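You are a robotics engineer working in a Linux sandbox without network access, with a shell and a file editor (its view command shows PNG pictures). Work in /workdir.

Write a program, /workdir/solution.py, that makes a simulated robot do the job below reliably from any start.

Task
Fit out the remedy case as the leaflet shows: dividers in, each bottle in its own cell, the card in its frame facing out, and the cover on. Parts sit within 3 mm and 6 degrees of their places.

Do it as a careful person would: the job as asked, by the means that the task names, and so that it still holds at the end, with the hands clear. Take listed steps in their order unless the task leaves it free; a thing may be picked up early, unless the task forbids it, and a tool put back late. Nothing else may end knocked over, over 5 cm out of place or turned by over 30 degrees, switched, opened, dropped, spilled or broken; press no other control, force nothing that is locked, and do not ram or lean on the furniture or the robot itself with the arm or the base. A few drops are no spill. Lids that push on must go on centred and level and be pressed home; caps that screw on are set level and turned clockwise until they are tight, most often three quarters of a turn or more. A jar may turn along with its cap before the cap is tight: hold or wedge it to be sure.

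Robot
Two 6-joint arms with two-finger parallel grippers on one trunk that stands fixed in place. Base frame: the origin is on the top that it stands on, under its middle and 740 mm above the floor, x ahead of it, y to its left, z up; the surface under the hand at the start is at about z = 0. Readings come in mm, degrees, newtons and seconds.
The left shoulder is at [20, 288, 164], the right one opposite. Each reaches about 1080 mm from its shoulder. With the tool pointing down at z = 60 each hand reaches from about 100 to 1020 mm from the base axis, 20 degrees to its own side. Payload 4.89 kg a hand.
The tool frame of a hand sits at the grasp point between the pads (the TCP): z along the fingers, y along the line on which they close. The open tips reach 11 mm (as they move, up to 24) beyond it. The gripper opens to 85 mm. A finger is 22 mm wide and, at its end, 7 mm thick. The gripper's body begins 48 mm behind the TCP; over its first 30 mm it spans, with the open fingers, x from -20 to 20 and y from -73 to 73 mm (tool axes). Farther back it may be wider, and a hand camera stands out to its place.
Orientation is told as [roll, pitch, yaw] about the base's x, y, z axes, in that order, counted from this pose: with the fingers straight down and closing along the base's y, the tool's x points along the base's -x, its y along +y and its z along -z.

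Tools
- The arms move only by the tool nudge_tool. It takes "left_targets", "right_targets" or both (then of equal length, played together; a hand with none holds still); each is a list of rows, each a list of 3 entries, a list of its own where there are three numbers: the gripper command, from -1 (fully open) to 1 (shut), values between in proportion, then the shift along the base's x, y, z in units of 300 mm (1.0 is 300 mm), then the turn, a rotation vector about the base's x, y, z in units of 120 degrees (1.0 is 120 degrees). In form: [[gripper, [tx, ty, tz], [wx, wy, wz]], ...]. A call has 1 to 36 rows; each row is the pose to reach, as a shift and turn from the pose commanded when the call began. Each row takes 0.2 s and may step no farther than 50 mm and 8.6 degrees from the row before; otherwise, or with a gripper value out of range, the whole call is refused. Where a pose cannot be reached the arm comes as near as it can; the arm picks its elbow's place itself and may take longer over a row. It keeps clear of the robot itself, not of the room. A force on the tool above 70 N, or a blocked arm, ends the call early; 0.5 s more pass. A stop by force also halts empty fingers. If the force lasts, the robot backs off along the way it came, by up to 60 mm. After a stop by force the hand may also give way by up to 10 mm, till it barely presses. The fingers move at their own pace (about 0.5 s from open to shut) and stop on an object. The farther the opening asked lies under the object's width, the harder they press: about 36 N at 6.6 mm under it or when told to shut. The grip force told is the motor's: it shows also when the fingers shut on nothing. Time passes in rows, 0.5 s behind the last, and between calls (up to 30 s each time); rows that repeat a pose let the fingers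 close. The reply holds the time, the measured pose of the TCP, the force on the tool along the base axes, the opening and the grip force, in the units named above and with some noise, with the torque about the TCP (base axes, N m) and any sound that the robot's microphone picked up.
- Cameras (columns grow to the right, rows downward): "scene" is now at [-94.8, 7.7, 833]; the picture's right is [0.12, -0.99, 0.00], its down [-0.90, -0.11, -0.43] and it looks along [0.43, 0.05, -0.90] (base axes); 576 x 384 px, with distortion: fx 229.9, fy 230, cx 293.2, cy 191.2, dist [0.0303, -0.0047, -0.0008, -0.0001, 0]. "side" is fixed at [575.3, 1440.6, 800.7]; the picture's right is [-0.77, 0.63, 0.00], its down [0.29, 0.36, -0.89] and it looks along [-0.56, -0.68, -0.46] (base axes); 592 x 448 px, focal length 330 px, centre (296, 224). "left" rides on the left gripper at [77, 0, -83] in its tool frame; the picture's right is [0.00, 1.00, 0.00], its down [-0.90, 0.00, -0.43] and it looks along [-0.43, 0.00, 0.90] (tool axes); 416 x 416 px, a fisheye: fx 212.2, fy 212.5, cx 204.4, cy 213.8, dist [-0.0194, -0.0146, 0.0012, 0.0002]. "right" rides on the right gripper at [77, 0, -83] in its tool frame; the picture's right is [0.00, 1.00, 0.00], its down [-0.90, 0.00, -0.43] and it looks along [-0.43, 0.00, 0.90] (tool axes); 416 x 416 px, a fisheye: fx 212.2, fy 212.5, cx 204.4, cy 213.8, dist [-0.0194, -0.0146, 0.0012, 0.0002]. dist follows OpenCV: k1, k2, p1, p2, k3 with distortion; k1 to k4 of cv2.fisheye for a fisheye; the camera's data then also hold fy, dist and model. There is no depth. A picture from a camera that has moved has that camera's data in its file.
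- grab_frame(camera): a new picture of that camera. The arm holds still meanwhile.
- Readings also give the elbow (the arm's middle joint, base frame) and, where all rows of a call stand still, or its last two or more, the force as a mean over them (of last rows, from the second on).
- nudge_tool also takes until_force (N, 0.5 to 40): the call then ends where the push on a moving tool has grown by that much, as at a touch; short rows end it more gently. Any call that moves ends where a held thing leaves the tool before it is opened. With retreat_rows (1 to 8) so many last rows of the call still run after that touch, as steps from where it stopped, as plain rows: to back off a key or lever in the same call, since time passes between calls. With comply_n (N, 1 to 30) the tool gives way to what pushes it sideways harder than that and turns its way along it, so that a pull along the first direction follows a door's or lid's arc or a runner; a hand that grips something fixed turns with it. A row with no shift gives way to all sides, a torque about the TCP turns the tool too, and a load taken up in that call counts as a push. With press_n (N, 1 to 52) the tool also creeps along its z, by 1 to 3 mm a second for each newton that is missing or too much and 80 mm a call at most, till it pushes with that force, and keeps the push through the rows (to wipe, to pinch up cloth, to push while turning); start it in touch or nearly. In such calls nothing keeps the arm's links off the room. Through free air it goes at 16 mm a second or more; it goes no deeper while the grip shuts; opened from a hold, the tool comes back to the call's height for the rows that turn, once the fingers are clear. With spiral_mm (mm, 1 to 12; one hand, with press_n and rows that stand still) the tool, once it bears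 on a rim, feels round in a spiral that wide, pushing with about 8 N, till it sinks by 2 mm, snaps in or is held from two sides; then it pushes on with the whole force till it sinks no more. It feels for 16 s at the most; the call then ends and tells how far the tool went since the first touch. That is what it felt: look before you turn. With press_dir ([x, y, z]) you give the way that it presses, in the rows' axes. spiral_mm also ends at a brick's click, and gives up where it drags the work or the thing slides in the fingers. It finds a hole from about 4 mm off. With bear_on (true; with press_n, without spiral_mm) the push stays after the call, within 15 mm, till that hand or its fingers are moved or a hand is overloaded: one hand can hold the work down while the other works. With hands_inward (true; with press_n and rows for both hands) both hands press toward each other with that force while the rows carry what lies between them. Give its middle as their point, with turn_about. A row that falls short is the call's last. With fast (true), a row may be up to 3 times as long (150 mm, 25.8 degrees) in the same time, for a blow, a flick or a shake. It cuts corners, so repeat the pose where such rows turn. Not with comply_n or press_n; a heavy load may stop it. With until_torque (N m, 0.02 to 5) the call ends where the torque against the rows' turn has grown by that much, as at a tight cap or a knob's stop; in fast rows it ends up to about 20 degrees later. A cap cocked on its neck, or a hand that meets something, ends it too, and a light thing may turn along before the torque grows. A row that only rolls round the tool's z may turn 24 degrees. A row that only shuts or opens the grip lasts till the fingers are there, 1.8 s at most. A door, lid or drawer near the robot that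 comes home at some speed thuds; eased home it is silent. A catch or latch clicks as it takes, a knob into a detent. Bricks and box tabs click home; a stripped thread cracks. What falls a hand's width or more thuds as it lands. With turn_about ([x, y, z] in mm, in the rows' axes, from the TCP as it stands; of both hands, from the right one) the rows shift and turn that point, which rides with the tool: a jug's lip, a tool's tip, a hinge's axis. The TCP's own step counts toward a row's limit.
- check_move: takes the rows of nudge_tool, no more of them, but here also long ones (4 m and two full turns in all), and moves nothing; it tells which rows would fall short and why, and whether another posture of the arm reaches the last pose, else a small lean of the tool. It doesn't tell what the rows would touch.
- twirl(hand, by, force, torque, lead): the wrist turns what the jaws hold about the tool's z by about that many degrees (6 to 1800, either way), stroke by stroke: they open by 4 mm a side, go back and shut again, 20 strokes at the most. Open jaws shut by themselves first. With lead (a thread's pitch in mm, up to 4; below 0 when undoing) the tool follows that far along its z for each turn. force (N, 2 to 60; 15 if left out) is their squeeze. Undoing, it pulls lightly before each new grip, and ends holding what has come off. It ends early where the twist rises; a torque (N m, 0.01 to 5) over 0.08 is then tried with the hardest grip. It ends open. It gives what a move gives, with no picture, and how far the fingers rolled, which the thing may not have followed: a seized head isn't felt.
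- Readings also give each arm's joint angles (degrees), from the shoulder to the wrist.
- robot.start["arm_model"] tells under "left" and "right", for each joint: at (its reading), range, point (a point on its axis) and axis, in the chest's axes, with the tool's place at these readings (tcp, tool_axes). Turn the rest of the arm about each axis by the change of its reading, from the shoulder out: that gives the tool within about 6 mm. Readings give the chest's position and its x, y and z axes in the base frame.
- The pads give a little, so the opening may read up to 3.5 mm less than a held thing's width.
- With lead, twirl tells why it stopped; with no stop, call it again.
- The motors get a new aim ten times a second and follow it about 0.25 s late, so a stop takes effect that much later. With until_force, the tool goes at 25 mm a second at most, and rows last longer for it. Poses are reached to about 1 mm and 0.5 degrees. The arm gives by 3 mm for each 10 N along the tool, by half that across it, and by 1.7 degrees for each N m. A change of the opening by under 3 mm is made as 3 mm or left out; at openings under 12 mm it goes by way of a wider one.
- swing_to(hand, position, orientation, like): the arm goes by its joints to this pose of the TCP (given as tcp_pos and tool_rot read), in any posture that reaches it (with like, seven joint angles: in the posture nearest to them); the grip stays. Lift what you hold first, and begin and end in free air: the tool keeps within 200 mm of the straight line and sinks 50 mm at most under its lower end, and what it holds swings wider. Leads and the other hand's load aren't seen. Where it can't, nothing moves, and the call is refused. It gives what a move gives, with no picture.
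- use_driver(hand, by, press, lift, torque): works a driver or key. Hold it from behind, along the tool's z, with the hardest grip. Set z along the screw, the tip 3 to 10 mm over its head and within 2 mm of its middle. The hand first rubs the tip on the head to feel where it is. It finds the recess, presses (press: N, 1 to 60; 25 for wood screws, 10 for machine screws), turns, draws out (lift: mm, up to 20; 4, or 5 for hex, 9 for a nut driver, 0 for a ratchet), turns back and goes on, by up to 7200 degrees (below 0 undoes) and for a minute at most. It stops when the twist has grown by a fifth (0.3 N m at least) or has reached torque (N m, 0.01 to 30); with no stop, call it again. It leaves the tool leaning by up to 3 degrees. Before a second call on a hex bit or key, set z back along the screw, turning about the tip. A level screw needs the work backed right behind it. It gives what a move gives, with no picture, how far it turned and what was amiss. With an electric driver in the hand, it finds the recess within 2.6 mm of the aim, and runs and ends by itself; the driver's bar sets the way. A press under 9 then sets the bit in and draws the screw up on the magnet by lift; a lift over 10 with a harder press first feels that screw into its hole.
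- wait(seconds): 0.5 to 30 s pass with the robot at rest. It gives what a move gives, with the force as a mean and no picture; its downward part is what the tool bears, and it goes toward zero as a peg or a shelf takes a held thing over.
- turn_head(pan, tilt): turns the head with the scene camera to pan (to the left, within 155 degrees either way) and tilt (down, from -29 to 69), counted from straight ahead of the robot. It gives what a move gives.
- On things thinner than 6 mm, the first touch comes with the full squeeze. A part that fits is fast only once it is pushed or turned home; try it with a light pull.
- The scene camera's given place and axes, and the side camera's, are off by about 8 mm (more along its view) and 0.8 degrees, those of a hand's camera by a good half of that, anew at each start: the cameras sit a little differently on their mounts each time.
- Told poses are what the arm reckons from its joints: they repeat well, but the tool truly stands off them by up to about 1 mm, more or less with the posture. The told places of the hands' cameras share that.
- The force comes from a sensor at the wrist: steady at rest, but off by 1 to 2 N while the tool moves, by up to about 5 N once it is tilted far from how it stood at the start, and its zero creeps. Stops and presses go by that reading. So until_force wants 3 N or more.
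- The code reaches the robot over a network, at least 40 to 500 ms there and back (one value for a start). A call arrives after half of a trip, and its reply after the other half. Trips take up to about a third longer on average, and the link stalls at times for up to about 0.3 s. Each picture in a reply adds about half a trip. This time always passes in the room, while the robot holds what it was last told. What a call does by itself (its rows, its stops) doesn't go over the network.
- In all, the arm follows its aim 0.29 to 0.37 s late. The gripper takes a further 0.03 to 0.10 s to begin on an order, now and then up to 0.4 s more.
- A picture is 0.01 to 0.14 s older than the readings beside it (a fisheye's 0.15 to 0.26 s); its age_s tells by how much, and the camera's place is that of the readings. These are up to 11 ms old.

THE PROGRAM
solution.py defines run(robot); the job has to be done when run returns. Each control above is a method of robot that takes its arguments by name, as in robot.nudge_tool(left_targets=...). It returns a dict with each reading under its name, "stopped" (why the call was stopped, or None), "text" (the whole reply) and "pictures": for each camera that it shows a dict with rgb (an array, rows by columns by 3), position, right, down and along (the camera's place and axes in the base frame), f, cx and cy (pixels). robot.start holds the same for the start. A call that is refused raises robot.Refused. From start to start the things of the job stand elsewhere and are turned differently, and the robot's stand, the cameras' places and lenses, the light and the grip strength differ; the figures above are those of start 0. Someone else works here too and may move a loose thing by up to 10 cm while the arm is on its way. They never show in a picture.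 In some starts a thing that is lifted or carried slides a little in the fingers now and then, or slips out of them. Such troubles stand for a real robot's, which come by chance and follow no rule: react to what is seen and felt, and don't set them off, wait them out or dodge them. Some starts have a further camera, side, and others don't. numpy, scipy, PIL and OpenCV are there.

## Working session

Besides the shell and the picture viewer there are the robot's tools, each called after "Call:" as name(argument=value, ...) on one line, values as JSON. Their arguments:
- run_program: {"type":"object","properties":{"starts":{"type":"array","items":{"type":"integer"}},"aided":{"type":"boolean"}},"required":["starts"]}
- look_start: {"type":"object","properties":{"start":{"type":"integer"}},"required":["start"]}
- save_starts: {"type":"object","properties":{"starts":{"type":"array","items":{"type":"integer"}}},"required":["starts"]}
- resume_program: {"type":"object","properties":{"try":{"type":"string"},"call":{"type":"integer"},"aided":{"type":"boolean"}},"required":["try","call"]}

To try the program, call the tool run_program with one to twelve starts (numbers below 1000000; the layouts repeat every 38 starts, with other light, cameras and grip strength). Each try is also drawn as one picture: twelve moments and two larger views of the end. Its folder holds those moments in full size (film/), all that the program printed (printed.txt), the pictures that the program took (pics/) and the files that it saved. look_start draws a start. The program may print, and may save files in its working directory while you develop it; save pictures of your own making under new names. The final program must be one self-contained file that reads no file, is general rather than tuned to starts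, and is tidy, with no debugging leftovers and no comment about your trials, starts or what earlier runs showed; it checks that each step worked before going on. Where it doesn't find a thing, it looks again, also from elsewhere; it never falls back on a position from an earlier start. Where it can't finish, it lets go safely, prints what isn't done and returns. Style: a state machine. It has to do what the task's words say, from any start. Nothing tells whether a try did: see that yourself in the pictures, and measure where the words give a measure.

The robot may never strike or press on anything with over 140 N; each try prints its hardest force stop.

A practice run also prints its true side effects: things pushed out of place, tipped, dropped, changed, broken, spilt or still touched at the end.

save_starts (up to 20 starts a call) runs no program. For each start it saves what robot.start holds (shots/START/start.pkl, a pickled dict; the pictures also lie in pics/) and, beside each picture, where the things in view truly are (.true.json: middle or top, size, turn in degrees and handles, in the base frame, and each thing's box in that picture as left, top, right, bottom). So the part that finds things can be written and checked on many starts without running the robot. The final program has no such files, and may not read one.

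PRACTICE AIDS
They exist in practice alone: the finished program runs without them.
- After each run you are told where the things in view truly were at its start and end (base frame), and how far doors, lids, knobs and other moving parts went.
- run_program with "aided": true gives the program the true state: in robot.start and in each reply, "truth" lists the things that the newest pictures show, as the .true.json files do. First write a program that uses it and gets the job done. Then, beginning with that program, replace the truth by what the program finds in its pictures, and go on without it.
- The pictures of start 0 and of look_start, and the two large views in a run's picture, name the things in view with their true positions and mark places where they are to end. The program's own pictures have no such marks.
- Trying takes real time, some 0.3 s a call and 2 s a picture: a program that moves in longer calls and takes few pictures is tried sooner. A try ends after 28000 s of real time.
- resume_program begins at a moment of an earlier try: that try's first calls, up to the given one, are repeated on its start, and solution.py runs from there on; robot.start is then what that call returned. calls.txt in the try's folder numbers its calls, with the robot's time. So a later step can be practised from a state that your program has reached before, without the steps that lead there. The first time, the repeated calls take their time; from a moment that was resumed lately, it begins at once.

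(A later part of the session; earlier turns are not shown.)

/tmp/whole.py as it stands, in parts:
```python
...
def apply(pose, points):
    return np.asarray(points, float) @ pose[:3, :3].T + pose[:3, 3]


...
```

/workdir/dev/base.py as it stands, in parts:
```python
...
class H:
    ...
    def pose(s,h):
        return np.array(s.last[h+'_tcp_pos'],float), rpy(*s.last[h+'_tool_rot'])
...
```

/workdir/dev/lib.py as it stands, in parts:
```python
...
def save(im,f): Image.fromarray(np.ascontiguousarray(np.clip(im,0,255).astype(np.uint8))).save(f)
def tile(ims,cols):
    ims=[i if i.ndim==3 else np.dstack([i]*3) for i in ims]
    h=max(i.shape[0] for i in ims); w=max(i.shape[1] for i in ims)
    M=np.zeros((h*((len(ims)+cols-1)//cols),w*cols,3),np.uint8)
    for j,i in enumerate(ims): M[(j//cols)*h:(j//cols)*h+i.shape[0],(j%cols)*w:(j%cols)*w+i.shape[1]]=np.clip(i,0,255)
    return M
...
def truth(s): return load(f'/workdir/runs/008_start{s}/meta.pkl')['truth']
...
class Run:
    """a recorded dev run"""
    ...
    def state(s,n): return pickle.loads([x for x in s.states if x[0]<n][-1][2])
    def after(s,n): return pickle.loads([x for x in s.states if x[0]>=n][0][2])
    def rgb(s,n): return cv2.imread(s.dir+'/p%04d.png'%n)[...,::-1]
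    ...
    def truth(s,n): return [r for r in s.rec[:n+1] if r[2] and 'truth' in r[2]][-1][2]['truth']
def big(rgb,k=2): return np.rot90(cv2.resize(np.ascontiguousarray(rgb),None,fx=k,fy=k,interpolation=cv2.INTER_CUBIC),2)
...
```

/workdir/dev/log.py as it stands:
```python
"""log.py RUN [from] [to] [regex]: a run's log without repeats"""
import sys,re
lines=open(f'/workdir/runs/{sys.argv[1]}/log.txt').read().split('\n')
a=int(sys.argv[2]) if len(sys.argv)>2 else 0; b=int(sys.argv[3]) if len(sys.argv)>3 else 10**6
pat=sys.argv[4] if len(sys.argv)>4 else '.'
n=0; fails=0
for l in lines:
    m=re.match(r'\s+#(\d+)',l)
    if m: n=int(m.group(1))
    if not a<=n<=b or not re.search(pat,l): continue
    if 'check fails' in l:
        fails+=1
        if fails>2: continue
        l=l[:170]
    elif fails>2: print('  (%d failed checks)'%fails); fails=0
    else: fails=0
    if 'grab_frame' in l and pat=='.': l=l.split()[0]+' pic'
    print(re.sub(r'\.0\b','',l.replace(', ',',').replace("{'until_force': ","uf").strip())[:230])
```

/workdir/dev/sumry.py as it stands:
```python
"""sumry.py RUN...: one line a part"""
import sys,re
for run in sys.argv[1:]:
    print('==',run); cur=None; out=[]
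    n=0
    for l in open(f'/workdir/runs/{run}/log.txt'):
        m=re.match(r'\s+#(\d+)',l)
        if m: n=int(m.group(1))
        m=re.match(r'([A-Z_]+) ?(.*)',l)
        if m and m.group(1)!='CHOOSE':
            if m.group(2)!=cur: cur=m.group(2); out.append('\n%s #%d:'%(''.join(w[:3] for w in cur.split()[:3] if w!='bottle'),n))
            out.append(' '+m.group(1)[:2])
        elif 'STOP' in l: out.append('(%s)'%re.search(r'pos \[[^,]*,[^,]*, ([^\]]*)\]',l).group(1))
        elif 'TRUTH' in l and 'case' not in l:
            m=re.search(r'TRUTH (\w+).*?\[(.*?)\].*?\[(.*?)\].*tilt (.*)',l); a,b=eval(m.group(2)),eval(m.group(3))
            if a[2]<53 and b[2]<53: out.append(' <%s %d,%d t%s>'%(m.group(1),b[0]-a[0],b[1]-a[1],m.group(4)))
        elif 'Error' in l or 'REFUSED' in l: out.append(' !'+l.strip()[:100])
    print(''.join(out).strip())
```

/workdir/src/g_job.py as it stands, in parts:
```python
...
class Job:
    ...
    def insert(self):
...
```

Call:
run_program(starts=[1,2,21,30,36,3,16,20,23,24], aided=true)

```text
start 1: the program ran to its end; ended at 1348 s after 716 calls; force stops 0; side effects: none; picture: runs/025_start1/film.png
truly, at the start (base frame, mm): walnut remedy case middle [262.0, 201.0, 24.0], turned -90.0 degrees; long divider middle [375.0, 415.0, 22.0], turned -104.0 degrees; long divider middle [410.0, 406.0, 22.0], turned -104.0 degrees; short divider middle [270.0, 441.0, 22.0], turned -104.0 degrees; short divider middle [305.0, 432.0, 22.0], turned -104.0 degrees; short divider middle [340.0, 424.0, 22.0], turned -104.0 degrees; yarrow dropper bottle middle [241.0, 51.0, 52.0], turned 78.0 degrees; arnica dropper bottle middle [80.0, 145.0, 52.0], turned 28.0 degrees; valerian dropper bottle middle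 [368.0, -35.0, 52.0], turned -110.0 degrees; nettle dropper bottle middle [303.0, -154.0, 52.0], turned 2.0 degrees; sage spray bottle middle [128.0, 23.0, 47.0], turned -147.0 degrees; chamomile spray bottle middle [86.0, -119.0, 47.0], turned -13.0 degrees; hawthorn spray bottle middle [96.0, -40.0, 47.0], turned 51.0 degrees; juniper spray bottle middle [247.0, -45.0, 47.0], turned 115.0 degrees; skullcap pill bottle middle [140.0, 263.0, 35.0], turned -158.0 degrees; fennel pill bottle middle [24.0, 227.0, 35.0], turned 62.0 degrees
truly, at the end (base frame, mm): walnut remedy case middle [258.0, 201.0, 24.0], turned -90.0 degrees; long divider middle [240.0, 201.0, 24.0], turned 90.0 degrees; long divider middle [284.0, 201.0, 24.0], turned -90.0 degrees; short divider middle [263.0, 245.0, 24.0], turned 180.0 degrees; short divider middle [262.0, 157.0, 24.0], turned 180.0 degrees; short divider middle [262.0, 201.0, 24.0], turned 180.0 degrees; yarrow dropper bottle middle [306.0, 266.0, 60.0], turned 78.0 degrees; arnica dropper bottle middle [305.0, 223.0, 60.0], turned 122.0 degrees; valerian dropper bottle middle [306.0, 179.0, 60.0], turned -80.0 degrees; nettle dropper bottle middle [305.0, 135.0, 60.0], turned 32.0 degrees; sage spray bottle middle [262.0, 267.0, 55.0], turned 167.0 degrees; chamomile spray bottle middle [262.0, 222.0, 55.0], turned -29.0 degrees; hawthorn spray bottle middle [261.0, 178.0, 55.0], turned -47.0 degrees; juniper spray bottle middle [262.0, 135.0, 55.0], turned 115.0 degrees; skullcap pill bottle middle [218.0, 266.0, 43.0], turned 126.0 degrees; fennel pill bottle middle [218.0, 222.0, 43.0], turned 25.0 degrees
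The case is fitted out.
calls 716 real 2043 cpu 120 tries 1111415111131131111

start 2: the program ran to its end; ended at 859 s after 471 calls; force stops 0; side effects: none; picture: runs/025_start2/film.png
truly, at the start (base frame, mm): walnut remedy case middle [310.0, 159.0, 24.0], turned -87.0 degrees; long divider middle [317.0, 377.0, 22.0], turned -75.0 degrees; long divider middle [352.0, 386.0, 22.0], turned -75.0 degrees; short divider middle [213.0, 349.0, 22.0], turned -75.0 degrees; short divider middle [248.0, 359.0, 22.0], turned -75.0 degrees; short divider middle [282.0, 368.0, 22.0], turned -75.0 degrees; yarrow dropper bottle middle [121.0, -242.0, 52.0], turned -17.0 degrees; arnica dropper bottle middle [332.0, 4.0, 52.0], turned -177.0 degrees; valerian dropper bottle middle [407.0, -227.0, 52.0], turned -176.0 degrees; nettle dropper bottle middle [477.0, -197.0, 52.0], turned -34.0 degrees; sage spray bottle middle [366.0, -67.0, 47.0], turned -168.0 degrees; chamomile spray bottle middle [295.0, -123.0, 47.0], turned 154.0 degrees; hawthorn spray bottle middle [226.0, -22.0, 47.0], turned -7.0 degrees; juniper spray bottle middle [223.0, -133.0, 47.0], turned 120.0 degrees; skullcap pill bottle middle [139.0, -137.0, 35.0], turned -17.0 degrees; fennel pill bottle middle [165.0, 203.0, 35.0], turned -173.0 degrees
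truly, at the end (base frame, mm): walnut remedy case middle [314.0, 156.0, 24.0], turned -87.0 degrees; long divider middle [296.0, 156.0, 24.0], turned 93.0 degrees; long divider middle [340.0, 158.0, 24.0], turned -87.0 degrees; short divider middle [207.0, 306.0, 17.0], turned -100.0 degrees; short divider middle [320.0, 112.0, 24.0], turned 3.0 degrees; short divider middle [318.0, 157.0, 24.0], turned 3.0 degrees; yarrow dropper bottle middle [121.0, -242.0, 52.0], turned -17.0 degrees; arnica dropper bottle middle [332.0, 4.0, 52.0], turned -177.0 degrees; valerian dropper bottle middle [407.0, -227.0, 52.0], turned -176.0 degrees; nettle dropper bottle middle [477.0, -197.0, 52.0], turned -34.0 degrees; sage spray bottle middle [366.0, -67.0, 47.0], turned -168.0 degrees; chamomile spray bottle middle [295.0, -123.0, 47.0], turned 154.0 degrees; hawthorn spray bottle middle [226.0, -22.0, 47.0], turned -7.0 degrees; juniper spray bottle middle [223.0, -133.0, 47.0], turned 120.0 degrees; skullcap pill bottle middle [139.0, -137.0, 35.0], turned -17.0 degrees; fennel pill bottle middle [165.0, 203.0, 35.0], turned -173.0 degrees
Not done: short divider 3, red dropper bottle, yellow dropper bottle, blue dropper bottle, green dropper bottle, green spray bottle, yellow spray bottle, red spray bottle, blue spray bottle, blue pill bottle, green pill bottle, yellow pill bottle, red pill bottle, card, cover
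calls 471 real 1363 cpu 125 tries 1111900000000000000

start 21: the program ran to its end; ended at 896 s after 573 calls; force stops 0; side effects: none; picture: runs/025_start21/film.png
truly, at the start (base frame, mm): walnut remedy case middle [291.0, 25.0, 24.0], turned -93.0 degrees; long divider middle [329.0, 288.0, 22.0], turned -107.0 degrees; long divider middle [363.0, 278.0, 22.0], turned -107.0 degrees; short divider middle [225.0, 319.0, 22.0], turned -107.0 degrees; short divider middle [260.0, 309.0, 22.0], turned -107.0 degrees; short divider middle [294.0, 298.0, 22.0], turned -107.0 degrees; yarrow dropper bottle middle [186.0, -118.0, 52.0], turned -173.0 degrees; arnica dropper bottle middle [370.0, -246.0, 52.0], turned -169.0 degrees; valerian dropper bottle middle [493.0, -250.0, 52.0], turned 171.0 degrees; nettle dropper bottle middle [280.0, -134.0, 52.0], turned -78.0 degrees; sage spray bottle middle [357.0, -359.0, 47.0], turned 156.0 degrees; chamomile spray bottle middle [453.0, 223.0, 47.0], turned 29.0 degrees; hawthorn spray bottle middle [125.0, -127.0, 47.0], turned 25.0 degrees; juniper spray bottle middle [249.0, -232.0, 47.0], turned 80.0 degrees; skullcap pill bottle middle [436.0, -148.0, 35.0], turned 154.0 degrees; fennel pill bottle middle [250.0, 185.0, 35.0], turned -57.0 degrees
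truly, at the end (base frame, mm): walnut remedy case middle [284.0, 24.0, 24.0], turned -92.0 degrees; long divider middle [266.0, 25.0, 24.0], turned 88.0 degrees; long divider middle [310.0, 24.0, 24.0], turned -92.0 degrees; short divider middle [289.0, 68.0, 24.0], turned 178.0 degrees; short divider middle [287.0, -20.0, 24.0], turned 179.0 degrees; short divider middle [288.0, 24.0, 24.0], turned 178.0 degrees; yarrow dropper bottle middle [332.0, 87.0, 60.0], turned -175.0 degrees; arnica dropper bottle middle [350.0, -246.0, 17.0], turned -91.0 degrees; valerian dropper bottle middle [493.0, -250.0, 52.0], turned 171.0 degrees; nettle dropper bottle middle [280.0, -134.0, 52.0], turned -78.0 degrees; sage spray bottle middle [357.0, -359.0, 47.0], turned 156.0 degrees; chamomile spray bottle middle [453.0, 223.0, 47.0], turned 29.0 degrees; hawthorn spray bottle middle [125.0, -127.0, 47.0], turned 25.0 degrees; juniper spray bottle middle [249.0, -232.0, 47.0], turned 80.0 degrees; skullcap pill bottle middle [436.0, -148.0, 35.0], turned 154.0 degrees; fennel pill bottle middle [250.0, 185.0, 35.0], turned -57.0 degrees
Not done: yellow dropper bottle, blue dropper bottle, green dropper bottle, green spray bottle, yellow spray bottle, red spray bottle, blue spray bottle, blue pill bottle, green pill bottle, yellow pill bottle, red pill bottle, card, cover
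calls 573 real 1452 cpu 124 tries 1111319000000000000

start 30: the program ran to its end; ended at 877 s after 610 calls; force stops 0; side effects: none; picture: runs/025_start30/film.png
truly, at the start (base frame, mm): walnut remedy case middle [277.0, 165.0, 24.0], turned -177.0 degrees; long divider middle [373.0, 371.0, 22.0], turned -122.0 degrees; long divider middle [403.0, 352.0, 22.0], turned -122.0 degrees; short divider middle [281.0, 427.0, 22.0], turned -122.0 degrees; short divider middle [311.0, 409.0, 22.0], turned -122.0 degrees; short divider middle [342.0, 390.0, 22.0], turned -122.0 degrees; yarrow dropper bottle middle [462.0, 0.0, 52.0], turned 86.0 degrees; arnica dropper bottle middle [314.0, 32.0, 52.0], turned 50.0 degrees; valerian dropper bottle middle [280.0, -116.0, 52.0], turned 22.0 degrees; nettle dropper bottle middle [133.0, -152.0, 52.0], turned -170.0 degrees; sage spray bottle middle [72.0, 91.0, 47.0], turned 52.0 degrees; chamomile spray bottle middle [550.0, -160.0, 47.0], turned -16.0 degrees; hawthorn spray bottle middle [271.0, -230.0, 47.0], turned -92.0 degrees; juniper spray bottle middle [344.0, -191.0, 47.0], turned 53.0 degrees; skullcap pill bottle middle [276.0, -37.0, 35.0], turned 41.0 degrees; fennel pill bottle middle [347.0, -124.0, 35.0], turned -57.0 degrees
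truly, at the end (base frame, mm): walnut remedy case middle [275.0, 159.0, 24.0], turned -178.0 degrees; long divider middle [274.0, 177.0, 24.0], turned -178.0 degrees; long divider middle [276.0, 133.0, 24.0], turned -178.0 degrees; short divider middle [319.0, 156.0, 24.0], turned -88.0 degrees; short divider middle [231.0, 153.0, 24.0], turned -88.0 degrees; short divider middle [275.0, 155.0, 24.0], turned -88.0 degrees; yarrow dropper bottle middle [342.0, 114.0, 60.0], turned 88.0 degrees; arnica dropper bottle middle [289.0, 37.0, 17.0], turned 48.0 degrees; valerian dropper bottle middle [280.0, -116.0, 52.0], turned 22.0 degrees; nettle dropper bottle middle [133.0, -152.0, 52.0], turned -170.0 degrees; sage spray bottle middle [72.0, 91.0, 47.0], turned 52.0 degrees; chamomile spray bottle middle [550.0, -160.0, 47.0], turned -16.0 degrees; hawthorn spray bottle middle [271.0, -230.0, 47.0], turned -92.0 degrees; juniper spray bottle middle [344.0, -191.0, 47.0], turned 53.0 degrees; skullcap pill bottle middle [276.0, -37.0, 35.0], turned 41.0 degrees; fennel pill bottle middle [347.0, -124.0, 35.0], turned -57.0 degrees
Not done: yellow dropper bottle, blue dropper bottle, green dropper bottle, green spray bottle, yellow spray bottle, red spray bottle, blue spray bottle, blue pill bottle, green pill bottle, yellow pill bottle, red pill bottle, card, cover
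calls 610 real 1387 cpu 114 tries 1111519000000000000

start 36: the program ran to its end; ended at 933 s after 627 calls; force stops 0; side effects: none; picture: runs/025_start36/film.png
truly, at the start (base frame, mm): walnut remedy case middle [218.0, -63.0, 24.0], turned -94.0 degrees; long divider middle [178.0, 175.0, 22.0], turned -93.0 degrees; long divider middle [213.0, 173.0, 22.0], turned -93.0 degrees; short divider middle [70.0, 182.0, 22.0], turned -93.0 degrees; short divider middle [106.0, 180.0, 22.0], turned -93.0 degrees; short divider middle [142.0, 178.0, 22.0], turned -93.0 degrees; yarrow dropper bottle middle [16.0, -221.0, 52.0], turned -72.0 degrees; arnica dropper bottle middle [221.0, -266.0, 52.0], turned 53.0 degrees; valerian dropper bottle middle [93.0, -16.0, 52.0], turned 151.0 degrees; nettle dropper bottle middle [150.0, -311.0, 52.0], turned 38.0 degrees; sage spray bottle middle [54.0, -84.0, 47.0], turned -79.0 degrees; chamomile spray bottle middle [124.0, -212.0, 47.0], turned 29.0 degrees; hawthorn spray bottle middle [285.0, -220.0, 47.0], turned -95.0 degrees; juniper spray bottle middle [429.0, -191.0, 47.0], turned -89.0 degrees; skullcap pill bottle middle [402.0, -353.0, 35.0], turned 89.0 degrees; fennel pill bottle middle [287.0, -470.0, 35.0], turned 5.0 degrees
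truly, at the end (base frame, mm): walnut remedy case middle [213.0, -65.0, 24.0], turned -94.0 degrees; long divider middle [194.0, -64.0, 24.0], turned -94.0 degrees; long divider middle [238.0, -67.0, 24.0], turned -94.0 degrees; short divider middle [219.0, -21.0, 24.0], turned 176.0 degrees; short divider middle [214.0, -109.0, 24.0], turned 176.0 degrees; short divider middle [217.0, -65.0, 24.0], turned 176.0 degrees; yarrow dropper bottle middle [264.0, -3.0, 60.0], turned -85.0 degrees; arnica dropper bottle middle [245.0, -263.0, 17.0], turned 92.0 degrees; valerian dropper bottle middle [93.0, -16.0, 52.0], turned 151.0 degrees; nettle dropper bottle middle [150.0, -311.0, 52.0], turned 38.0 degrees; sage spray bottle middle [54.0, -84.0, 47.0], turned -79.0 degrees; chamomile spray bottle middle [124.0, -212.0, 47.0], turned 29.0 degrees; hawthorn spray bottle middle [285.0, -220.0, 47.0], turned -95.0 degrees; juniper spray bottle middle [429.0, -191.0, 47.0], turned -89.0 degrees; skullcap pill bottle middle [402.0, -353.0, 35.0], turned 89.0 degrees; fennel pill bottle middle [287.0, -470.0, 35.0], turned 5.0 degrees
Not done: yellow dropper bottle, blue dropper bottle, green dropper bottle, green spray bottle, yellow spray bottle, red spray bottle, blue spray bottle, blue pill bottle, green pill bottle, yellow pill bottle, red pill bottle, card, cover
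calls 627 real 1512 cpu 114 tries 1311319000000000000

start 3: the program ran to its end; ended at 1581 s after 824 calls; force stops 0; side effects: none; picture: runs/025_start3/film.png
truly, at the start (base frame, mm): walnut remedy case middle [191.0, 196.0, 24.0], turned -179.0 degrees; long divider middle [356.0, 410.0, 22.0], turned -93.0 degrees; long divider middle [392.0, 408.0, 22.0], turned -93.0 degrees; short divider middle [248.0, 416.0, 22.0], turned -93.0 degrees; short divider middle [284.0, 414.0, 22.0], turned -93.0 degrees; short divider middle [320.0, 412.0, 22.0], turned -93.0 degrees; yarrow dropper bottle middle [390.0, 43.0, 52.0], turned -15.0 degrees; arnica dropper bottle middle [322.0, -242.0, 52.0], turned -112.0 degrees; valerian dropper bottle middle [96.0, -134.0, 52.0], turned 21.0 degrees; nettle dropper bottle middle [462.0, -143.0, 52.0], turned 25.0 degrees; sage spray bottle middle [125.0, 44.0, 47.0], turned -117.0 degrees; chamomile spray bottle middle [314.0, 64.0, 47.0], turned 103.0 degrees; hawthorn spray bottle middle [328.0, -146.0, 47.0], turned -6.0 degrees; juniper spray bottle middle [477.0, 4.0, 47.0], turned -45.0 degrees; skullcap pill bottle middle [460.0, -76.0, 35.0], turned 125.0 degrees; fennel pill bottle middle [323.0, -40.0, 35.0], turned -127.0 degrees
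truly, at the end (base frame, mm): walnut remedy case middle [190.0, 197.0, 24.0], turned -179.0 degrees; long divider middle [190.0, 215.0, 24.0], turned -179.0 degrees; long divider middle [190.0, 171.0, 24.0], turned -179.0 degrees; short divider middle [234.0, 194.0, 24.0], turned -89.0 degrees; short divider middle [146.0, 192.0, 24.0], turned 91.0 degrees; short divider middle [190.0, 193.0, 24.0], turned 91.0 degrees; yarrow dropper bottle middle [256.0, 150.0, 60.0], turned 1.0 degrees; arnica dropper bottle middle [212.0, 148.0, 60.0], turned -43.0 degrees; valerian dropper bottle middle [169.0, 148.0, 60.0], turned -8.0 degrees; nettle dropper bottle middle [126.0, 147.0, 60.0], turned 42.0 degrees; sage spray bottle middle [256.0, 194.0, 55.0], turned -106.0 degrees; chamomile spray bottle middle [213.0, 193.0, 55.0], turned 104.0 degrees; hawthorn spray bottle middle [168.0, 191.0, 55.0], turned -88.0 degrees; juniper spray bottle middle [124.0, 193.0, 55.0], turned -119.0 degrees; skullcap pill bottle middle [255.0, 238.0, 43.0], turned 156.0 degrees; fennel pill bottle middle [212.0, 238.0, 43.0], turned -145.0 degrees
The case is fitted out.
calls 824 real 2324 cpu 141 tries 1111314113171151111

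start 16: the program ran to its end; ended at 1051 s after 567 calls; force stops 0; side effects: none; picture: runs/025_start16/film.png
truly, at the start (base frame, mm): walnut remedy case middle [191.0, 73.0, 24.0], turned 160.0 degrees; long divider middle [445.0, 299.0, 22.0], turned -90.0 degrees; long divider middle [481.0, 299.0, 22.0], turned -90.0 degrees; short divider middle [337.0, 298.0, 22.0], turned -90.0 degrees; short divider middle [373.0, 298.0, 22.0], turned -90.0 degrees; short divider middle [409.0, 299.0, 22.0], turned -90.0 degrees; yarrow dropper bottle middle [351.0, -130.0, 52.0], turned 58.0 degrees; arnica dropper bottle middle [444.0, -117.0, 52.0], turned -56.0 degrees; valerian dropper bottle middle [80.0, -150.0, 52.0], turned -71.0 degrees; nettle dropper bottle middle [253.0, -120.0, 52.0], turned -174.0 degrees; sage spray bottle middle [325.0, -336.0, 47.0], turned 0.0 degrees; chamomile spray bottle middle [509.0, -130.0, 47.0], turned 12.0 degrees; hawthorn spray bottle middle [323.0, -241.0, 47.0], turned 38.0 degrees; juniper spray bottle middle [354.0, 23.0, 47.0], turned -6.0 degrees; skullcap pill bottle middle [480.0, -223.0, 35.0], turned 41.0 degrees; fennel pill bottle middle [379.0, -329.0, 35.0], turned -176.0 degrees
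truly, at the end (base frame, mm): walnut remedy case middle [185.0, 69.0, 24.0], turned 160.0 degrees; long divider middle [191.0, 87.0, 24.0], turned 160.0 degrees; long divider middle [177.0, 45.0, 24.0], turned 160.0 degrees; short divider middle [226.0, 51.0, 24.0], turned -110.0 degrees; short divider middle [142.0, 81.0, 24.0], turned -110.0 degrees; short divider middle [184.0, 66.0, 24.0], turned -110.0 degrees; yarrow dropper bottle middle [231.0, 3.0, 60.0], turned 69.0 degrees; arnica dropper bottle middle [426.0, -127.0, 17.0], turned -60.0 degrees; valerian dropper bottle middle [80.0, -150.0, 52.0], turned -71.0 degrees; nettle dropper bottle middle [253.0, -120.0, 52.0], turned -174.0 degrees; sage spray bottle middle [325.0, -336.0, 47.0], turned 0.0 degrees; chamomile spray bottle middle [509.0, -130.0, 47.0], turned 12.0 degrees; hawthorn spray bottle middle [323.0, -241.0, 47.0], turned 38.0 degrees; juniper spray bottle middle [354.0, 23.0, 47.0], turned -6.0 degrees; skullcap pill bottle middle [480.0, -223.0, 35.0], turned 41.0 degrees; fennel pill bottle middle [379.0, -329.0, 35.0], turned -176.0 degrees
Not done: yellow dropper bottle, blue dropper bottle, green dropper bottle, green spray bottle, yellow spray bottle, red spray bottle, blue spray bottle, blue pill bottle, green pill bottle, yellow pill bottle, red pill bottle, card, cover
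calls 567 real 1632 cpu 132 tries 1111319000000000000

start 20: the program ran to its end; ended at 501 s after 255 calls; force stops 0; side effects: none; picture: runs/025_start20/film.png
truly, at the start (base frame, mm): walnut remedy case middle [160.0, 140.0, 24.0], turned -16.0 degrees; long divider middle [361.0, 388.0, 22.0], turned -109.0 degrees; long divider middle [395.0, 377.0, 22.0], turned -109.0 degrees; short divider middle [259.0, 422.0, 22.0], turned -109.0 degrees; short divider middle [293.0, 411.0, 22.0], turned -109.0 degrees; short divider middle [327.0, 400.0, 22.0], turned -109.0 degrees; yarrow dropper bottle middle [462.0, -80.0, 52.0], turned 158.0 degrees; arnica dropper bottle middle [499.0, -242.0, 52.0], turned 114.0 degrees; valerian dropper bottle middle [542.0, -21.0, 52.0], turned 73.0 degrees; nettle dropper bottle middle [417.0, -139.0, 52.0], turned -19.0 degrees; sage spray bottle middle [501.0, -157.0, 47.0], turned -43.0 degrees; chamomile spray bottle middle [384.0, 239.0, 47.0], turned -129.0 degrees; hawthorn spray bottle middle [198.0, -30.0, 47.0], turned -158.0 degrees; juniper spray bottle middle [385.0, 145.0, 47.0], turned -9.0 degrees; skullcap pill bottle middle [112.0, -63.0, 35.0], turned -42.0 degrees; fennel pill bottle middle [224.0, -219.0, 35.0], turned -22.0 degrees
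truly, at the end (base frame, mm): walnut remedy case middle [166.0, 171.0, 24.0], turned -20.0 degrees; long divider middle [361.0, 388.0, 22.0], turned -109.0 degrees; long divider middle [397.0, 383.0, 22.0], turned -109.0 degrees; short divider middle [259.0, 422.0, 22.0], turned -109.0 degrees; short divider middle [293.0, 411.0, 22.0], turned -109.0 degrees; short divider middle [327.0, 400.0, 22.0], turned -109.0 degrees; yarrow dropper bottle middle [462.0, -80.0, 52.0], turned 158.0 degrees; arnica dropper bottle middle [499.0, -242.0, 52.0], turned 114.0 degrees; valerian dropper bottle middle [542.0, -21.0, 52.0], turned 73.0 degrees; nettle dropper bottle middle [417.0, -139.0, 52.0], turned -19.0 degrees; sage spray bottle middle [501.0, -157.0, 47.0], turned -43.0 degrees; chamomile spray bottle middle [384.0, 239.0, 47.0], turned -129.0 degrees; hawthorn spray bottle middle [198.0, -30.0, 47.0], turned -158.0 degrees; juniper spray bottle middle [385.0, 145.0, 47.0], turned -9.0 degrees; skullcap pill bottle middle [112.0, -63.0, 35.0], turned -42.0 degrees; fennel pill bottle middle [224.0, -219.0, 35.0], turned -22.0 degrees
Not done: long divider 1, long divider 2, short divider 1, short divider 2, short divider 3, red dropper bottle, yellow dropper bottle, blue dropper bottle, green dropper bottle, green spray bottle, yellow spray bottle, red spray bottle, blue spray bottle, blue pill bottle, green pill bottle, yellow pill bottle, red pill bottle, card, cover
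calls 255 real 952 cpu 42 tries 9000000000000000000

start 23: the program ran to its end; ended at 1136 s after 619 calls; force stops 0; side effects: none; picture: runs/025_start23/film.png
truly, at the start (base frame, mm): walnut remedy case middle [292.0, 163.0, 24.0], turned 93.0 degrees; long divider middle [323.0, 382.0, 22.0], turned -121.0 degrees; long divider middle [354.0, 364.0, 22.0], turned -121.0 degrees; short divider middle [231.0, 437.0, 22.0], turned -121.0 degrees; short divider middle [261.0, 419.0, 22.0], turned -121.0 degrees; short divider middle [292.0, 401.0, 22.0], turned -121.0 degrees; yarrow dropper bottle middle [173.0, -100.0, 52.0], turned 169.0 degrees; arnica dropper bottle middle [443.0, -60.0, 52.0], turned -163.0 degrees; valerian dropper bottle middle [253.0, -126.0, 52.0], turned -176.0 degrees; nettle dropper bottle middle [512.0, -15.0, 52.0], turned -121.0 degrees; sage spray bottle middle [161.0, -18.0, 47.0], turned -73.0 degrees; chamomile spray bottle middle [390.0, 14.0, 47.0], turned 116.0 degrees; hawthorn spray bottle middle [374.0, -90.0, 47.0], turned -120.0 degrees; juniper spray bottle middle [62.0, -133.0, 47.0], turned 64.0 degrees; skullcap pill bottle middle [343.0, -180.0, 35.0], turned 89.0 degrees; fennel pill bottle middle [162.0, 185.0, 35.0], turned -8.0 degrees
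truly, at the end (base frame, mm): walnut remedy case middle [286.0, 167.0, 24.0], turned 92.0 degrees; long divider middle [304.0, 168.0, 24.0], turned 92.0 degrees; long divider middle [260.0, 166.0, 24.0], turned -88.0 degrees; short divider middle [284.0, 123.0, 24.0], turned -178.0 degrees; short divider middle [280.0, 211.0, 24.0], turned -178.0 degrees; short divider middle [282.0, 167.0, 24.0], turned -178.0 degrees; yarrow dropper bottle middle [241.0, 99.0, 60.0], turned 171.0 degrees; arnica dropper bottle middle [475.0, -43.0, 17.0], turned 87.0 degrees; valerian dropper bottle middle [253.0, -126.0, 52.0], turned -176.0 degrees; nettle dropper bottle middle [513.0, -15.0, 52.0], turned -121.0 degrees; sage spray bottle middle [161.0, -18.0, 47.0], turned -73.0 degrees; chamomile spray bottle middle [390.0, 14.0, 47.0], turned 116.0 degrees; hawthorn spray bottle middle [322.0, -120.0, 16.0], turned -60.0 degrees; juniper spray bottle middle [62.0, -133.0, 47.0], turned 64.0 degrees; skullcap pill bottle middle [343.0, -180.0, 35.0], turned 89.0 degrees; fennel pill bottle middle [162.0, 185.0, 35.0], turned -8.0 degrees
Not done: yellow dropper bottle, blue dropper bottle, green dropper bottle, green spray bottle, yellow spray bottle, red spray bottle, blue spray bottle, blue pill bottle, green pill bottle, yellow pill bottle, red pill bottle, card, cover
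calls 619 real 1678 cpu 118 tries 1112319000000000000

start 24: the program ran to its end; ended at 1457 s after 722 calls; force stops 0; side effects: none; picture: runs/025_start24/film.png
truly, at the start (base frame, mm): walnut remedy case middle [300.0, -99.0, 24.0], turned -89.0 degrees; long divider middle [470.0, 202.0, 22.0], turned -65.0 degrees; long divider middle [503.0, 218.0, 22.0], turned -65.0 degrees; short divider middle [373.0, 156.0, 22.0], turned -65.0 degrees; short divider middle [405.0, 171.0, 22.0], turned -65.0 degrees; short divider middle [438.0, 187.0, 22.0], turned -65.0 degrees; yarrow dropper bottle middle [485.0, -267.0, 52.0], turned -168.0 degrees; arnica dropper bottle middle [206.0, 132.0, 52.0], turned -105.0 degrees; valerian dropper bottle middle [443.0, -361.0, 52.0], turned -78.0 degrees; nettle dropper bottle middle [278.0, -349.0, 52.0], turned 16.0 degrees; sage spray bottle middle [163.0, -50.0, 47.0], turned 166.0 degrees; chamomile spray bottle middle [423.0, -267.0, 47.0], turned -32.0 degrees; hawthorn spray bottle middle [110.0, -114.0, 47.0], turned 20.0 degrees; juniper spray bottle middle [362.0, -301.0, 47.0], turned -23.0 degrees; skullcap pill bottle middle [81.0, -197.0, 35.0], turned 59.0 degrees; fennel pill bottle middle [589.0, -315.0, 35.0], turned 147.0 degrees
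truly, at the end (base frame, mm): walnut remedy case middle [306.0, -101.0, 24.0], turned -89.0 degrees; yarrow dropper bottle middle [351.0, -34.0, 60.0], turned -137.0 degrees; valerian dropper bottle middle [353.0, -121.0, 60.0], turned -2.0 degrees; nettle dropper bottle middle [355.0, -166.0, 60.0], turned 93.0 degrees; chamomile spray bottle middle [309.0, -80.0, 55.0], turned 14.0 degrees; juniper spray bottle middle [311.0, -168.0, 55.0], turned 23.0 degrees; fennel pill bottle middle [264.0, -80.0, 43.0], turned -169.0 degrees; ginger pill bottle middle [266.0, -125.0, 43.0], turned 149.0 degrees; first aid card middle [231.0, -102.0, 35.0], turned -89.0 degrees; walnut case cover middle [310.0, -101.0, 92.0], turned -89.0 degrees
The case is fitted out.
calls 722 real 2173 cpu 124 tries 1111424211141131112
```

```bash
cd /workdir; python3 dev/sumry.py $(ls runs | grep ^025) | grep -Ev '^[a-z0-9]+ #[0-9]+: AP GR CA IN(\([0-9.]+\))+ RE CH$|#0: SU$' | cut -c1-300; python3 dev/log.py 025_start20 44 100 | cut -c1-220
```

```text
== 025_start1
shodiv3 #148: AP SE AP GR CA RE SE AP GR CA IN(84.2)(44.1) RE CH
yeldro #280: AP GR CA RE SE AP GR SE(33.6) <arnica 0,0 t91> <arnica 1,-5 t90> <arnica 1,-2 t90> AP GR SE(87.0) AP GR CA IN(92.6) RE CH
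redspr #447: AP GR CA RE SE AP GR CA IN(95.1) RE CH
grepil #545: AP GR CA RE SE AP GR CA IN(86.8) RE CH
car #644: IN AP GR CA IN(90.6) RE CH
 #714: FI
== 025_start16
shodiv3 #148: AP GR CA RE SE AP GR CA IN(82.7)(42.6) RE CH
yeldro #240: AP GR CA RE SE AP SE AP SE AP SE AP SE AP SE AP SE AP SE AP SE AP SE AP SE FI
== 025_start2
shodiv3 #148: AP GR CA RE SE <yarrow 2,0 t3> <yarrow -2,-1 t0> SE SE SE <yarrow 3,0 t4> <yarrow -2,0 t0> SE SE SE <yarrow 2,0 t3> <yarrow -2,0 t0> SE SE SE <yarrow 3,0 t3> <yarrow -2,0 t0> SE FI
== 025_start20
londiv1 #56: AP GR CA IN(87.4)(63.1)(63.3)(63.2) CA IN CA IN(86.9)(62.7)(62.9)(62.8) CA IN CA IN CA IN(86.7)(62.6)(62.3)(62.4) CA IN(86.3)(61.8)(61.7)(61.9) CA IN(85.7)(61.7)(61.7)(61.7) CA IN CA IN(85.5)(61.1)(61.3)(61.3) CA IN CA IN SE(56.7) SE FI
== 025_start21
shodiv3 #153: AP GR CA RE SE AP GR CA IN(83.0)(43.3) RE CH
yeldro #245: AP GR CA RE SE AP SE AP SE AP SE AP SE AP SE AP SE AP SE AP SE AP SE AP SE FI
== 025_start23
shodiv2 #129: AP GR CA IN(79.0)(44.4)(44.4)(44.4) CA IN(84.6)(44.5) RE CH
shodiv3 #172: AP GR CA RE SE AP GR CA IN(85.0)(45.2) RE CH
yeldro #291: AP GR CA <hawthorn -52,-30 t90> RE SE AP SE AP SE AP SE AP SE AP SE AP SE AP SE AP SE AP SE AP SE FI
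== 025_start24
shodiv3 #150: AP GR CA RE SE AP AP GR CA IN(83.5)(43.4) RE CH
reddro #232: AP GR(93.3) AP GR CA IN(93.5) RE CH
yeldro #256: AP GR CA RE SE AP GR SE(84.9) AP GR CA IN(93.3) RE CH
redspr #407: AP GR CA RE SE AP GR SE(89.1) AP GR CA IN(95.1) RE CH
grepil #519: AP GR CA RE SE AP GR CA IN(86.7) RE CH
car #626: IN
car #649: IN AP GR CA IN(89.1) RE CH
cov #690: AP AP GR CA IN(154.7)(146.4) RE CH
 #720: FI
== 025_start3
shodiv3 #156: AP GR CA RE SE AP GR CA IN(83.2)(43.2) RE CH
yeldro #252: AP GR CA RE SE AP GR SE(86.2) AP GR CA IN(94.6) RE CH
grespr #367: AP GR CA(158.4) RE SE AP GR CA IN(95.1) RE CH
redspr #442: AP GR CA RE SE AP GR SE(35.0) <hawthorn 1,0 t88> <hawthorn 0,2 t90> AP GR SE(90.1) AP GR CA(143.8) RE SE AP GR CA IN(95.0) RE CH
grepil #615: AP GR CA RE SE AP GR SE(34.4) <fennel 1,0 t90> <fennel -1,4 t90> AP GR SE(80.9) AP GR CA IN(86.8) RE CH
car #746: IN AP GR CA IN(91.3)(85.9)(87.3)(87.2) RE CH
 #822: FI
== 025_start30
shodiv3 #153: AP GR CA RE SE AP GR CA(142.2) RE SE AP GR CA IN(84.8)(44.9) RE CH
yeldro #285: AP GR CA <arnica -3,-3 t90> RE SE AP SE AP SE AP SE AP SE AP SE AP SE AP SE AP SE AP SE AP SE FI
== 025_start36
londiv2 #73: AP GR CA(115.7) RE SE AP GR CA IN(83.2)(43.2) RE CH
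shodiv3 #195: AP GR CA RE SE AP GR CA IN(87.2)(47.0) RE CH
yeldro #300: AP GR CA RE SE AP SE AP SE AP SE AP SE AP SE AP SE AP SE AP SE AP SE AP SE FI
#44 55s r rows 10  pos [221.4,155.7,170.4] rot [0,0,16] F [0,0.1,0.4] T [-0.03,-0.01,0.03] w 85.1
#45 pic
fit calibrate q 0.91 n 1752 at [161.6,143.6,0,0,0,164.2] moved [2.9,-3.5,0,0,0,0.3]
fit calibrate q 0.91 n 1751 at [161.6,143.6,0,0,0,164.2] moved [0,0,0,0,0,-0]
fit calibrate q 0.94 n 1758 at [161.6,143.5,0,0,0,-15.8] moved [0,-0,0,0,0,0]
#47 63s r rows 20  pos [449.3,-286.2,600.6] rot [0.1,0,-0.2] F [-0.2,-0.2,-0.6] T [0.03,-0.03,0] w 85.1
#49 69s l rows 23  pos [114.1,107.3,155.4] rot [-0.1,-0.1,-142.7] F [0.2,-0.1,0.3] T [0.03,0.01,0] w 85.1
#50 pic
#52 74s l rows 17  pos [205.7,102.7,230] rot [0.1,0.2,-42.9] F [0.2,-0.5,-0.7] T [0.07,0.03,-0.01] w 85.1
#53 pic
#55 79s l rows 17  pos [194.1,193.7,155.3] rot [0,0.1,57.1] F [0.5,-0.1,0] T [0.02,0.04,0] w 85.1
#56 pic
fit calibrate q 0.95 n 1712 at [160.4,143.5,0,0,0,-16.2] moved [-1.1,-0.3,0,0,0,-0.5]
fit calibrate q 0.95 n 1713 at [160.4,143.5,0,0,0,-16.2] moved [-0,0,0,0,0,0]
fit calibrate q 0.91 n 1715 at [160.4,143.5,0,0,0,163.8] moved [0,-0,0,0,0,0]
fit find_cover q 0.60 n 2482 at [494.5,139.8,0,0,0,90.1] moved [1,-1.9,0,0,0,-2.9]
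fit find_cover q 0.60 n 2477 at [494.5,139.8,0,0,0,90.1] moved [1.2,-1.8,0,0,0,3.1]
fit find_cover q 0.60 n 2478 at [494.5,139.8,0,0,0,90.1] moved [1.1,-1.8,0,0,0,0.1]
fit see_rack q 0.80 n 2725 at [326.6,399,0,0,0,-108.6] moved [-1.5,0.6,0,0,0,-0.6]
fit see_rack q 0.64 n 2730 at [326.2,397.6,0,0,0,71.4] moved [-3.1,0.9,0,0,0,-0.6]
fit see_rack q 0.62 n 2628 at [292.5,410.3,0,0,0,71.5] moved [-0,0.6,0,0,0,-3.5]
fit see_rack q 0.55 n 2475 at [302,438.6,0,0,0,71.3] moved [-5.2,1.5,0,0,0,5.3]
fit see_rack q 0.44 n 3067 at [344.8,339.7,0,0,0,-108.5] moved [-0.3,1.8,0,0,0,5.5]
fit see_rack q 0.49 n 2812 at [277.1,364.1,0,0,0,71.8] moved [-1.8,3.2,0,0,0,-6.2]
cpu 30.1
CHOOSE
APPROACH long divider 1
#58 105s l rows 11  pos [396.9,383.2,159.5] rot [0.2,23.9,71.4] F [-1.7,0.3,0] T [-0.06,-0.26,0.1] w 85.1
#59 107s l rows 3  pos [396.9,383.2,159.5] rot [0.2,23.8,71.4] F [-1.7,0.2,-0.5] T [-0.07,-0.24,0.09] w 21.3
#60 pic
fit see_rack q 0.93 n 464 at [327,399.6,0,0,0,-108.6] moved [-0.7,0.1,0,0,0,0]
fit see_part q 0.98 n 127 at [395.1,376.1,6,0,0,-108.5] moved [0.5,0.1,0,0,0,0.1]
GRASP long divider 1
#61 110s l rows 5  pos [397.2,382.5,72.7] rot [0.3,23.9,71.4] F [-2,0.1,0.3] T [-0.02,-0.3,0.11] w 21.3
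#62 112s l rows 7 uf6} pos [397.2,382.3,43.7] rot [0.2,23.8,71.4] F [-1.9,-0.1,0.2] T [0,-0.28,0.11] w 21.3
#63 114s l rows 3  pos [397.1,382.4,43.8] rot [-0.2,24.1,71.2] F [-2.4,0.1,1] T [-0.04,-0.34,0.15] w 3.9
#64 pic
held long divider [3.6,0.3,-22.3] tilt 0
fit see_hold q 0.81 n 142 at [394.9,376.3,6,0.2,-0.1,-108.7] moved [-0.5,-0.2,0,-0,0,0]
CARRY long divider 1
#65 117s l rows 10  pos [397.2,382.4,167.9] rot [-0.2,24.2,71.2] F [-2,0.7,-0.9] T [-0.15,-0.27,0.1] w 3.9
#67 122s l rows 15  pos [186.2,159,167.6] rot [-0.3,23.9,-16.1] F [-0.4,-1.6,0.1] T [0.23,0,-0.08] w 3.9
#68 pic
held long divider [7.4,0.5,-22.5] tilt 1
fit see_case q 0.90 n 400 at [160.8,143.1,0,0,0,-16.2] moved [0.4,-0.3,0,0,0,0]
INSERT long divider 1
#70 124s l rows 3  pos [185.5,204.9,100.4] rot [-0.1,23.8,-16.5] F [-0.9,-1.1,0.4] T [0.16,-0.12,-0.05] w 3.9
#71 128s l rows 19 uf14} pos [185.7,204.4,87.4] rot [-0.1,24.1,-16.5] F [-0.6,-0.6,2.4] T [0.11,-0.01,-0.02] w 3.9 STOP stopped in row 13 (left hand): the force on the tool changed by as much as was asked; the commanded 
#72 130s l rows 6  pos [172.8,162.2,92.2] rot [-0.1,23.9,-16] F [-0.5,-0.2,0.6] T [0.04,-0.06,0] w 3.9
#73 pic
held long divider [7.6,0.3,-22] tilt 0
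fit see_hold q 0.83 n 142 at [166.2,164,52.8,-0,0.2,164] moved [0.5,0.2,0,0,0,-0.1]
fit see_case q 0.90 n 388 at [160.5,143.3,0,0,0,-16.2] moved [-0.3,0.1,0,0,0,0.1]
#74 132s l rows 2  pos [174.3,162.3,91.9] rot [0.1,22.5,-15.9] F [-0.7,-0.5,1] T [0.09,-0.09,-0.01] w 3.9
#75 140s l rows 36 uf8} pos [173.1,162.4,79.3] rot [0,22.3,-16] F [-0.2,-1.4,0.1] T [0.21,0,-0.05] w 3.9
#76 145s l rows 22 uf8} pos [170.6,163.2,75.3] rot [0.1,23.8,-15.9] F [0.5,-1.1,2.2] T [0.14,-0.15,-0.03] w 3.9
#77 147s l rows 2  pos [171.4,163.4,75.9] rot [0,24.1,-16] F [-1,-1.4,0.2] T [0.1,-0.04,-0.03] w 3.9
#78 150s l rows 26 uf14} pos [171.4,162.6,63.1] rot [0.1,24.1,-15.9] F [-0.5,-0.9,1.8] T [0.13,-0.1,-0.01] w 3.9 STOP stopped in row 14 (left hand): the force on the tool changed by as much as was asked; the commanded po
#79 152s l rows 2  pos [171,163.7,64.3] rot [0.1,24.1,-15.9] F [-0.3,-1.2,1.3] T [0.14,-0.08,-0.02] w 3.9
#80 154s l rows 26 uf14} pos [171.8,163.3,63.3] rot [-0.2,24.1,-16.1] F [-1.8,-2.9,4.6] T [0.03,0.01,0.01] w 3.9 STOP stopped in row 8 (left hand): the force on the tool changed by as much as was asked; the commanded pos
#81 155s l rows 2  pos [170.7,164.9,63.1] rot [-0.3,24.1,-16.5] F [-0.1,-2.7,0.8] T [0.09,-0.01,0.02] w 3.9
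#82 158s l rows 26 uf14} pos [172.5,164.3,63.2] rot [0.1,24.2,-16.1] F [-1.2,-1.1,1.6] T [0.12,0,0] w 3.9 STOP stopped in row 7 (left hand): the force on the tool changed by as much as was asked; the commanded pose now l
CARRY long divider 1
#83 160s l rows 9  pos [172,164.6,168.9] rot [0.1,24.1,-16.1] F [-0.4,-0.5,-0.2] T [0.1,0.01,-0.01] w 3.9
#85 162s l rows 4  pos [184.5,159.4,169.1] rot [-0.2,23.8,-16.3] F [-0.9,-0.8,1.1] T [0.12,-0.12,-0.04] w 3.9
#86 pic
held long divider [7.9,0.2,-21.8] tilt 11
fit see_case q 0.89 n 383 at [160.7,144.1,0,0,0,-16.2] moved [2.1,0.8,0,0,0,0]
INSERT long divider 1
#88 165s l rows 3  pos [185.7,205.2,101.8] rot [-0.4,24.2,-16] F [-0.3,-2.4,2] T [0.08,0.13,0.12] w 3.9
#89 170s l rows 19 uf14} pos [185.8,205.5,75.9] rot [-0.3,23.8,-16.3] F [-1.2,-1.4,2.5] T [0.01,-0.17,-0.07] w 3.9
TRUTH walnut remedy case [160,141,24] yaw -16 -> [161,145,24] yaw -17 tilt 0
CARRY long divider 1
#90 172s l rows 8  pos [185.7,205.3,169.2] rot [-0.2,24.1,-16.1] F [-0.9,-1.1,-0.2] T [0.16,-0.06,-0.06] w 3.9
#92 175s l rows 5  pos [187.6,159.7,169.3] rot [-0.2,24,-16.1] F [-1.2,-0.3,0.2] T [0.06,-0.11,-0.01] w 3.9
#93 pic
held long divider [8,-0.1,-21.9] tilt 8
fit see_case q 0.90 n 397 at [161.4,148,0,0,0,-17] moved [-0.4,4,0,0,0,-0.9]
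INSERT long divider 1
#95 177s l rows 3  pos [187.9,209.3,101.2] rot [0,24,-16.9] F [-0.7,-1.1,0.8] T [0.15,-0.1,-0.04] w 3.9
#96 181s l rows 19 uf14} pos [188.1,208.7,86.9] rot [-0.2,24.2,-17] F [-1.1,-1.2,3.1] T [0.11,-0.17,-0.05] w 3.9 STOP stopped in row 15 (left hand): the force on the tool changed by as much as was asked; the commanded po
#97 183s l rows 6  pos [174,167,91.9] rot [0.1,24.1,-16.9] F [-0.1,-0.8,0.4] T [0.13,0.02,-0.03] w 3.9
#98 pic
held long divider [7.3,0.3,-21.8] tilt 0
fit see_hold q 0.80 n 141 at [167.6,169.2,53,-0.3,0.1,162.9] moved [-0.2,-0.2,0,-0,0,-0.1]
fit see_case q 0.88 n 388 at [161.6,148.3,0,0,0,-17] moved [0,0.4,0,0,0,0]
#99 185s l rows 2  pos [174,167.5,91.7] rot [0,22.4,-16.9] F [-0.3,-0.5,0.8] T [0.1,-0.04,-0.01] w 3.9
#100 193s l rows 36 uf8} pos [174.1,167.4,79.3] rot [-0.3,22.1,-16.9] F [-0.3,-0.9,0.9] T [0.12,-0.05,-0.04] w 3.9
```

```bash
cd /workdir; python3 - <<'E'
import sys; sys.path.insert(0,'/workdir/dev')
from lib import *
r=Run('025_start20'); ims=[]
for n in (64,68,73):
    job=r.job(n); hold=r.after(n)['job']['hold'] if n!=73 else r.state(n)['job']['hold']; pose=job.arm.pose@inv(hold)
    t=min((t for t in r.truth(n) if 'divider' in t['name']),key=lambda t:norm(t['centre']-apply(pose,[0,0,16])))
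    print(n,apply(inv(pose),t['centre']))
    ims.append(big(r.rgb(n)[:, 90:320],2))
save(tile(ims,3),'/workdir/v/a.png')
E
```

```text
64 [-0.68 -0.11 15.99]
68 [-4.   -0.25 14.21]
73 [-4.44 -0.09 14.6 ]
```

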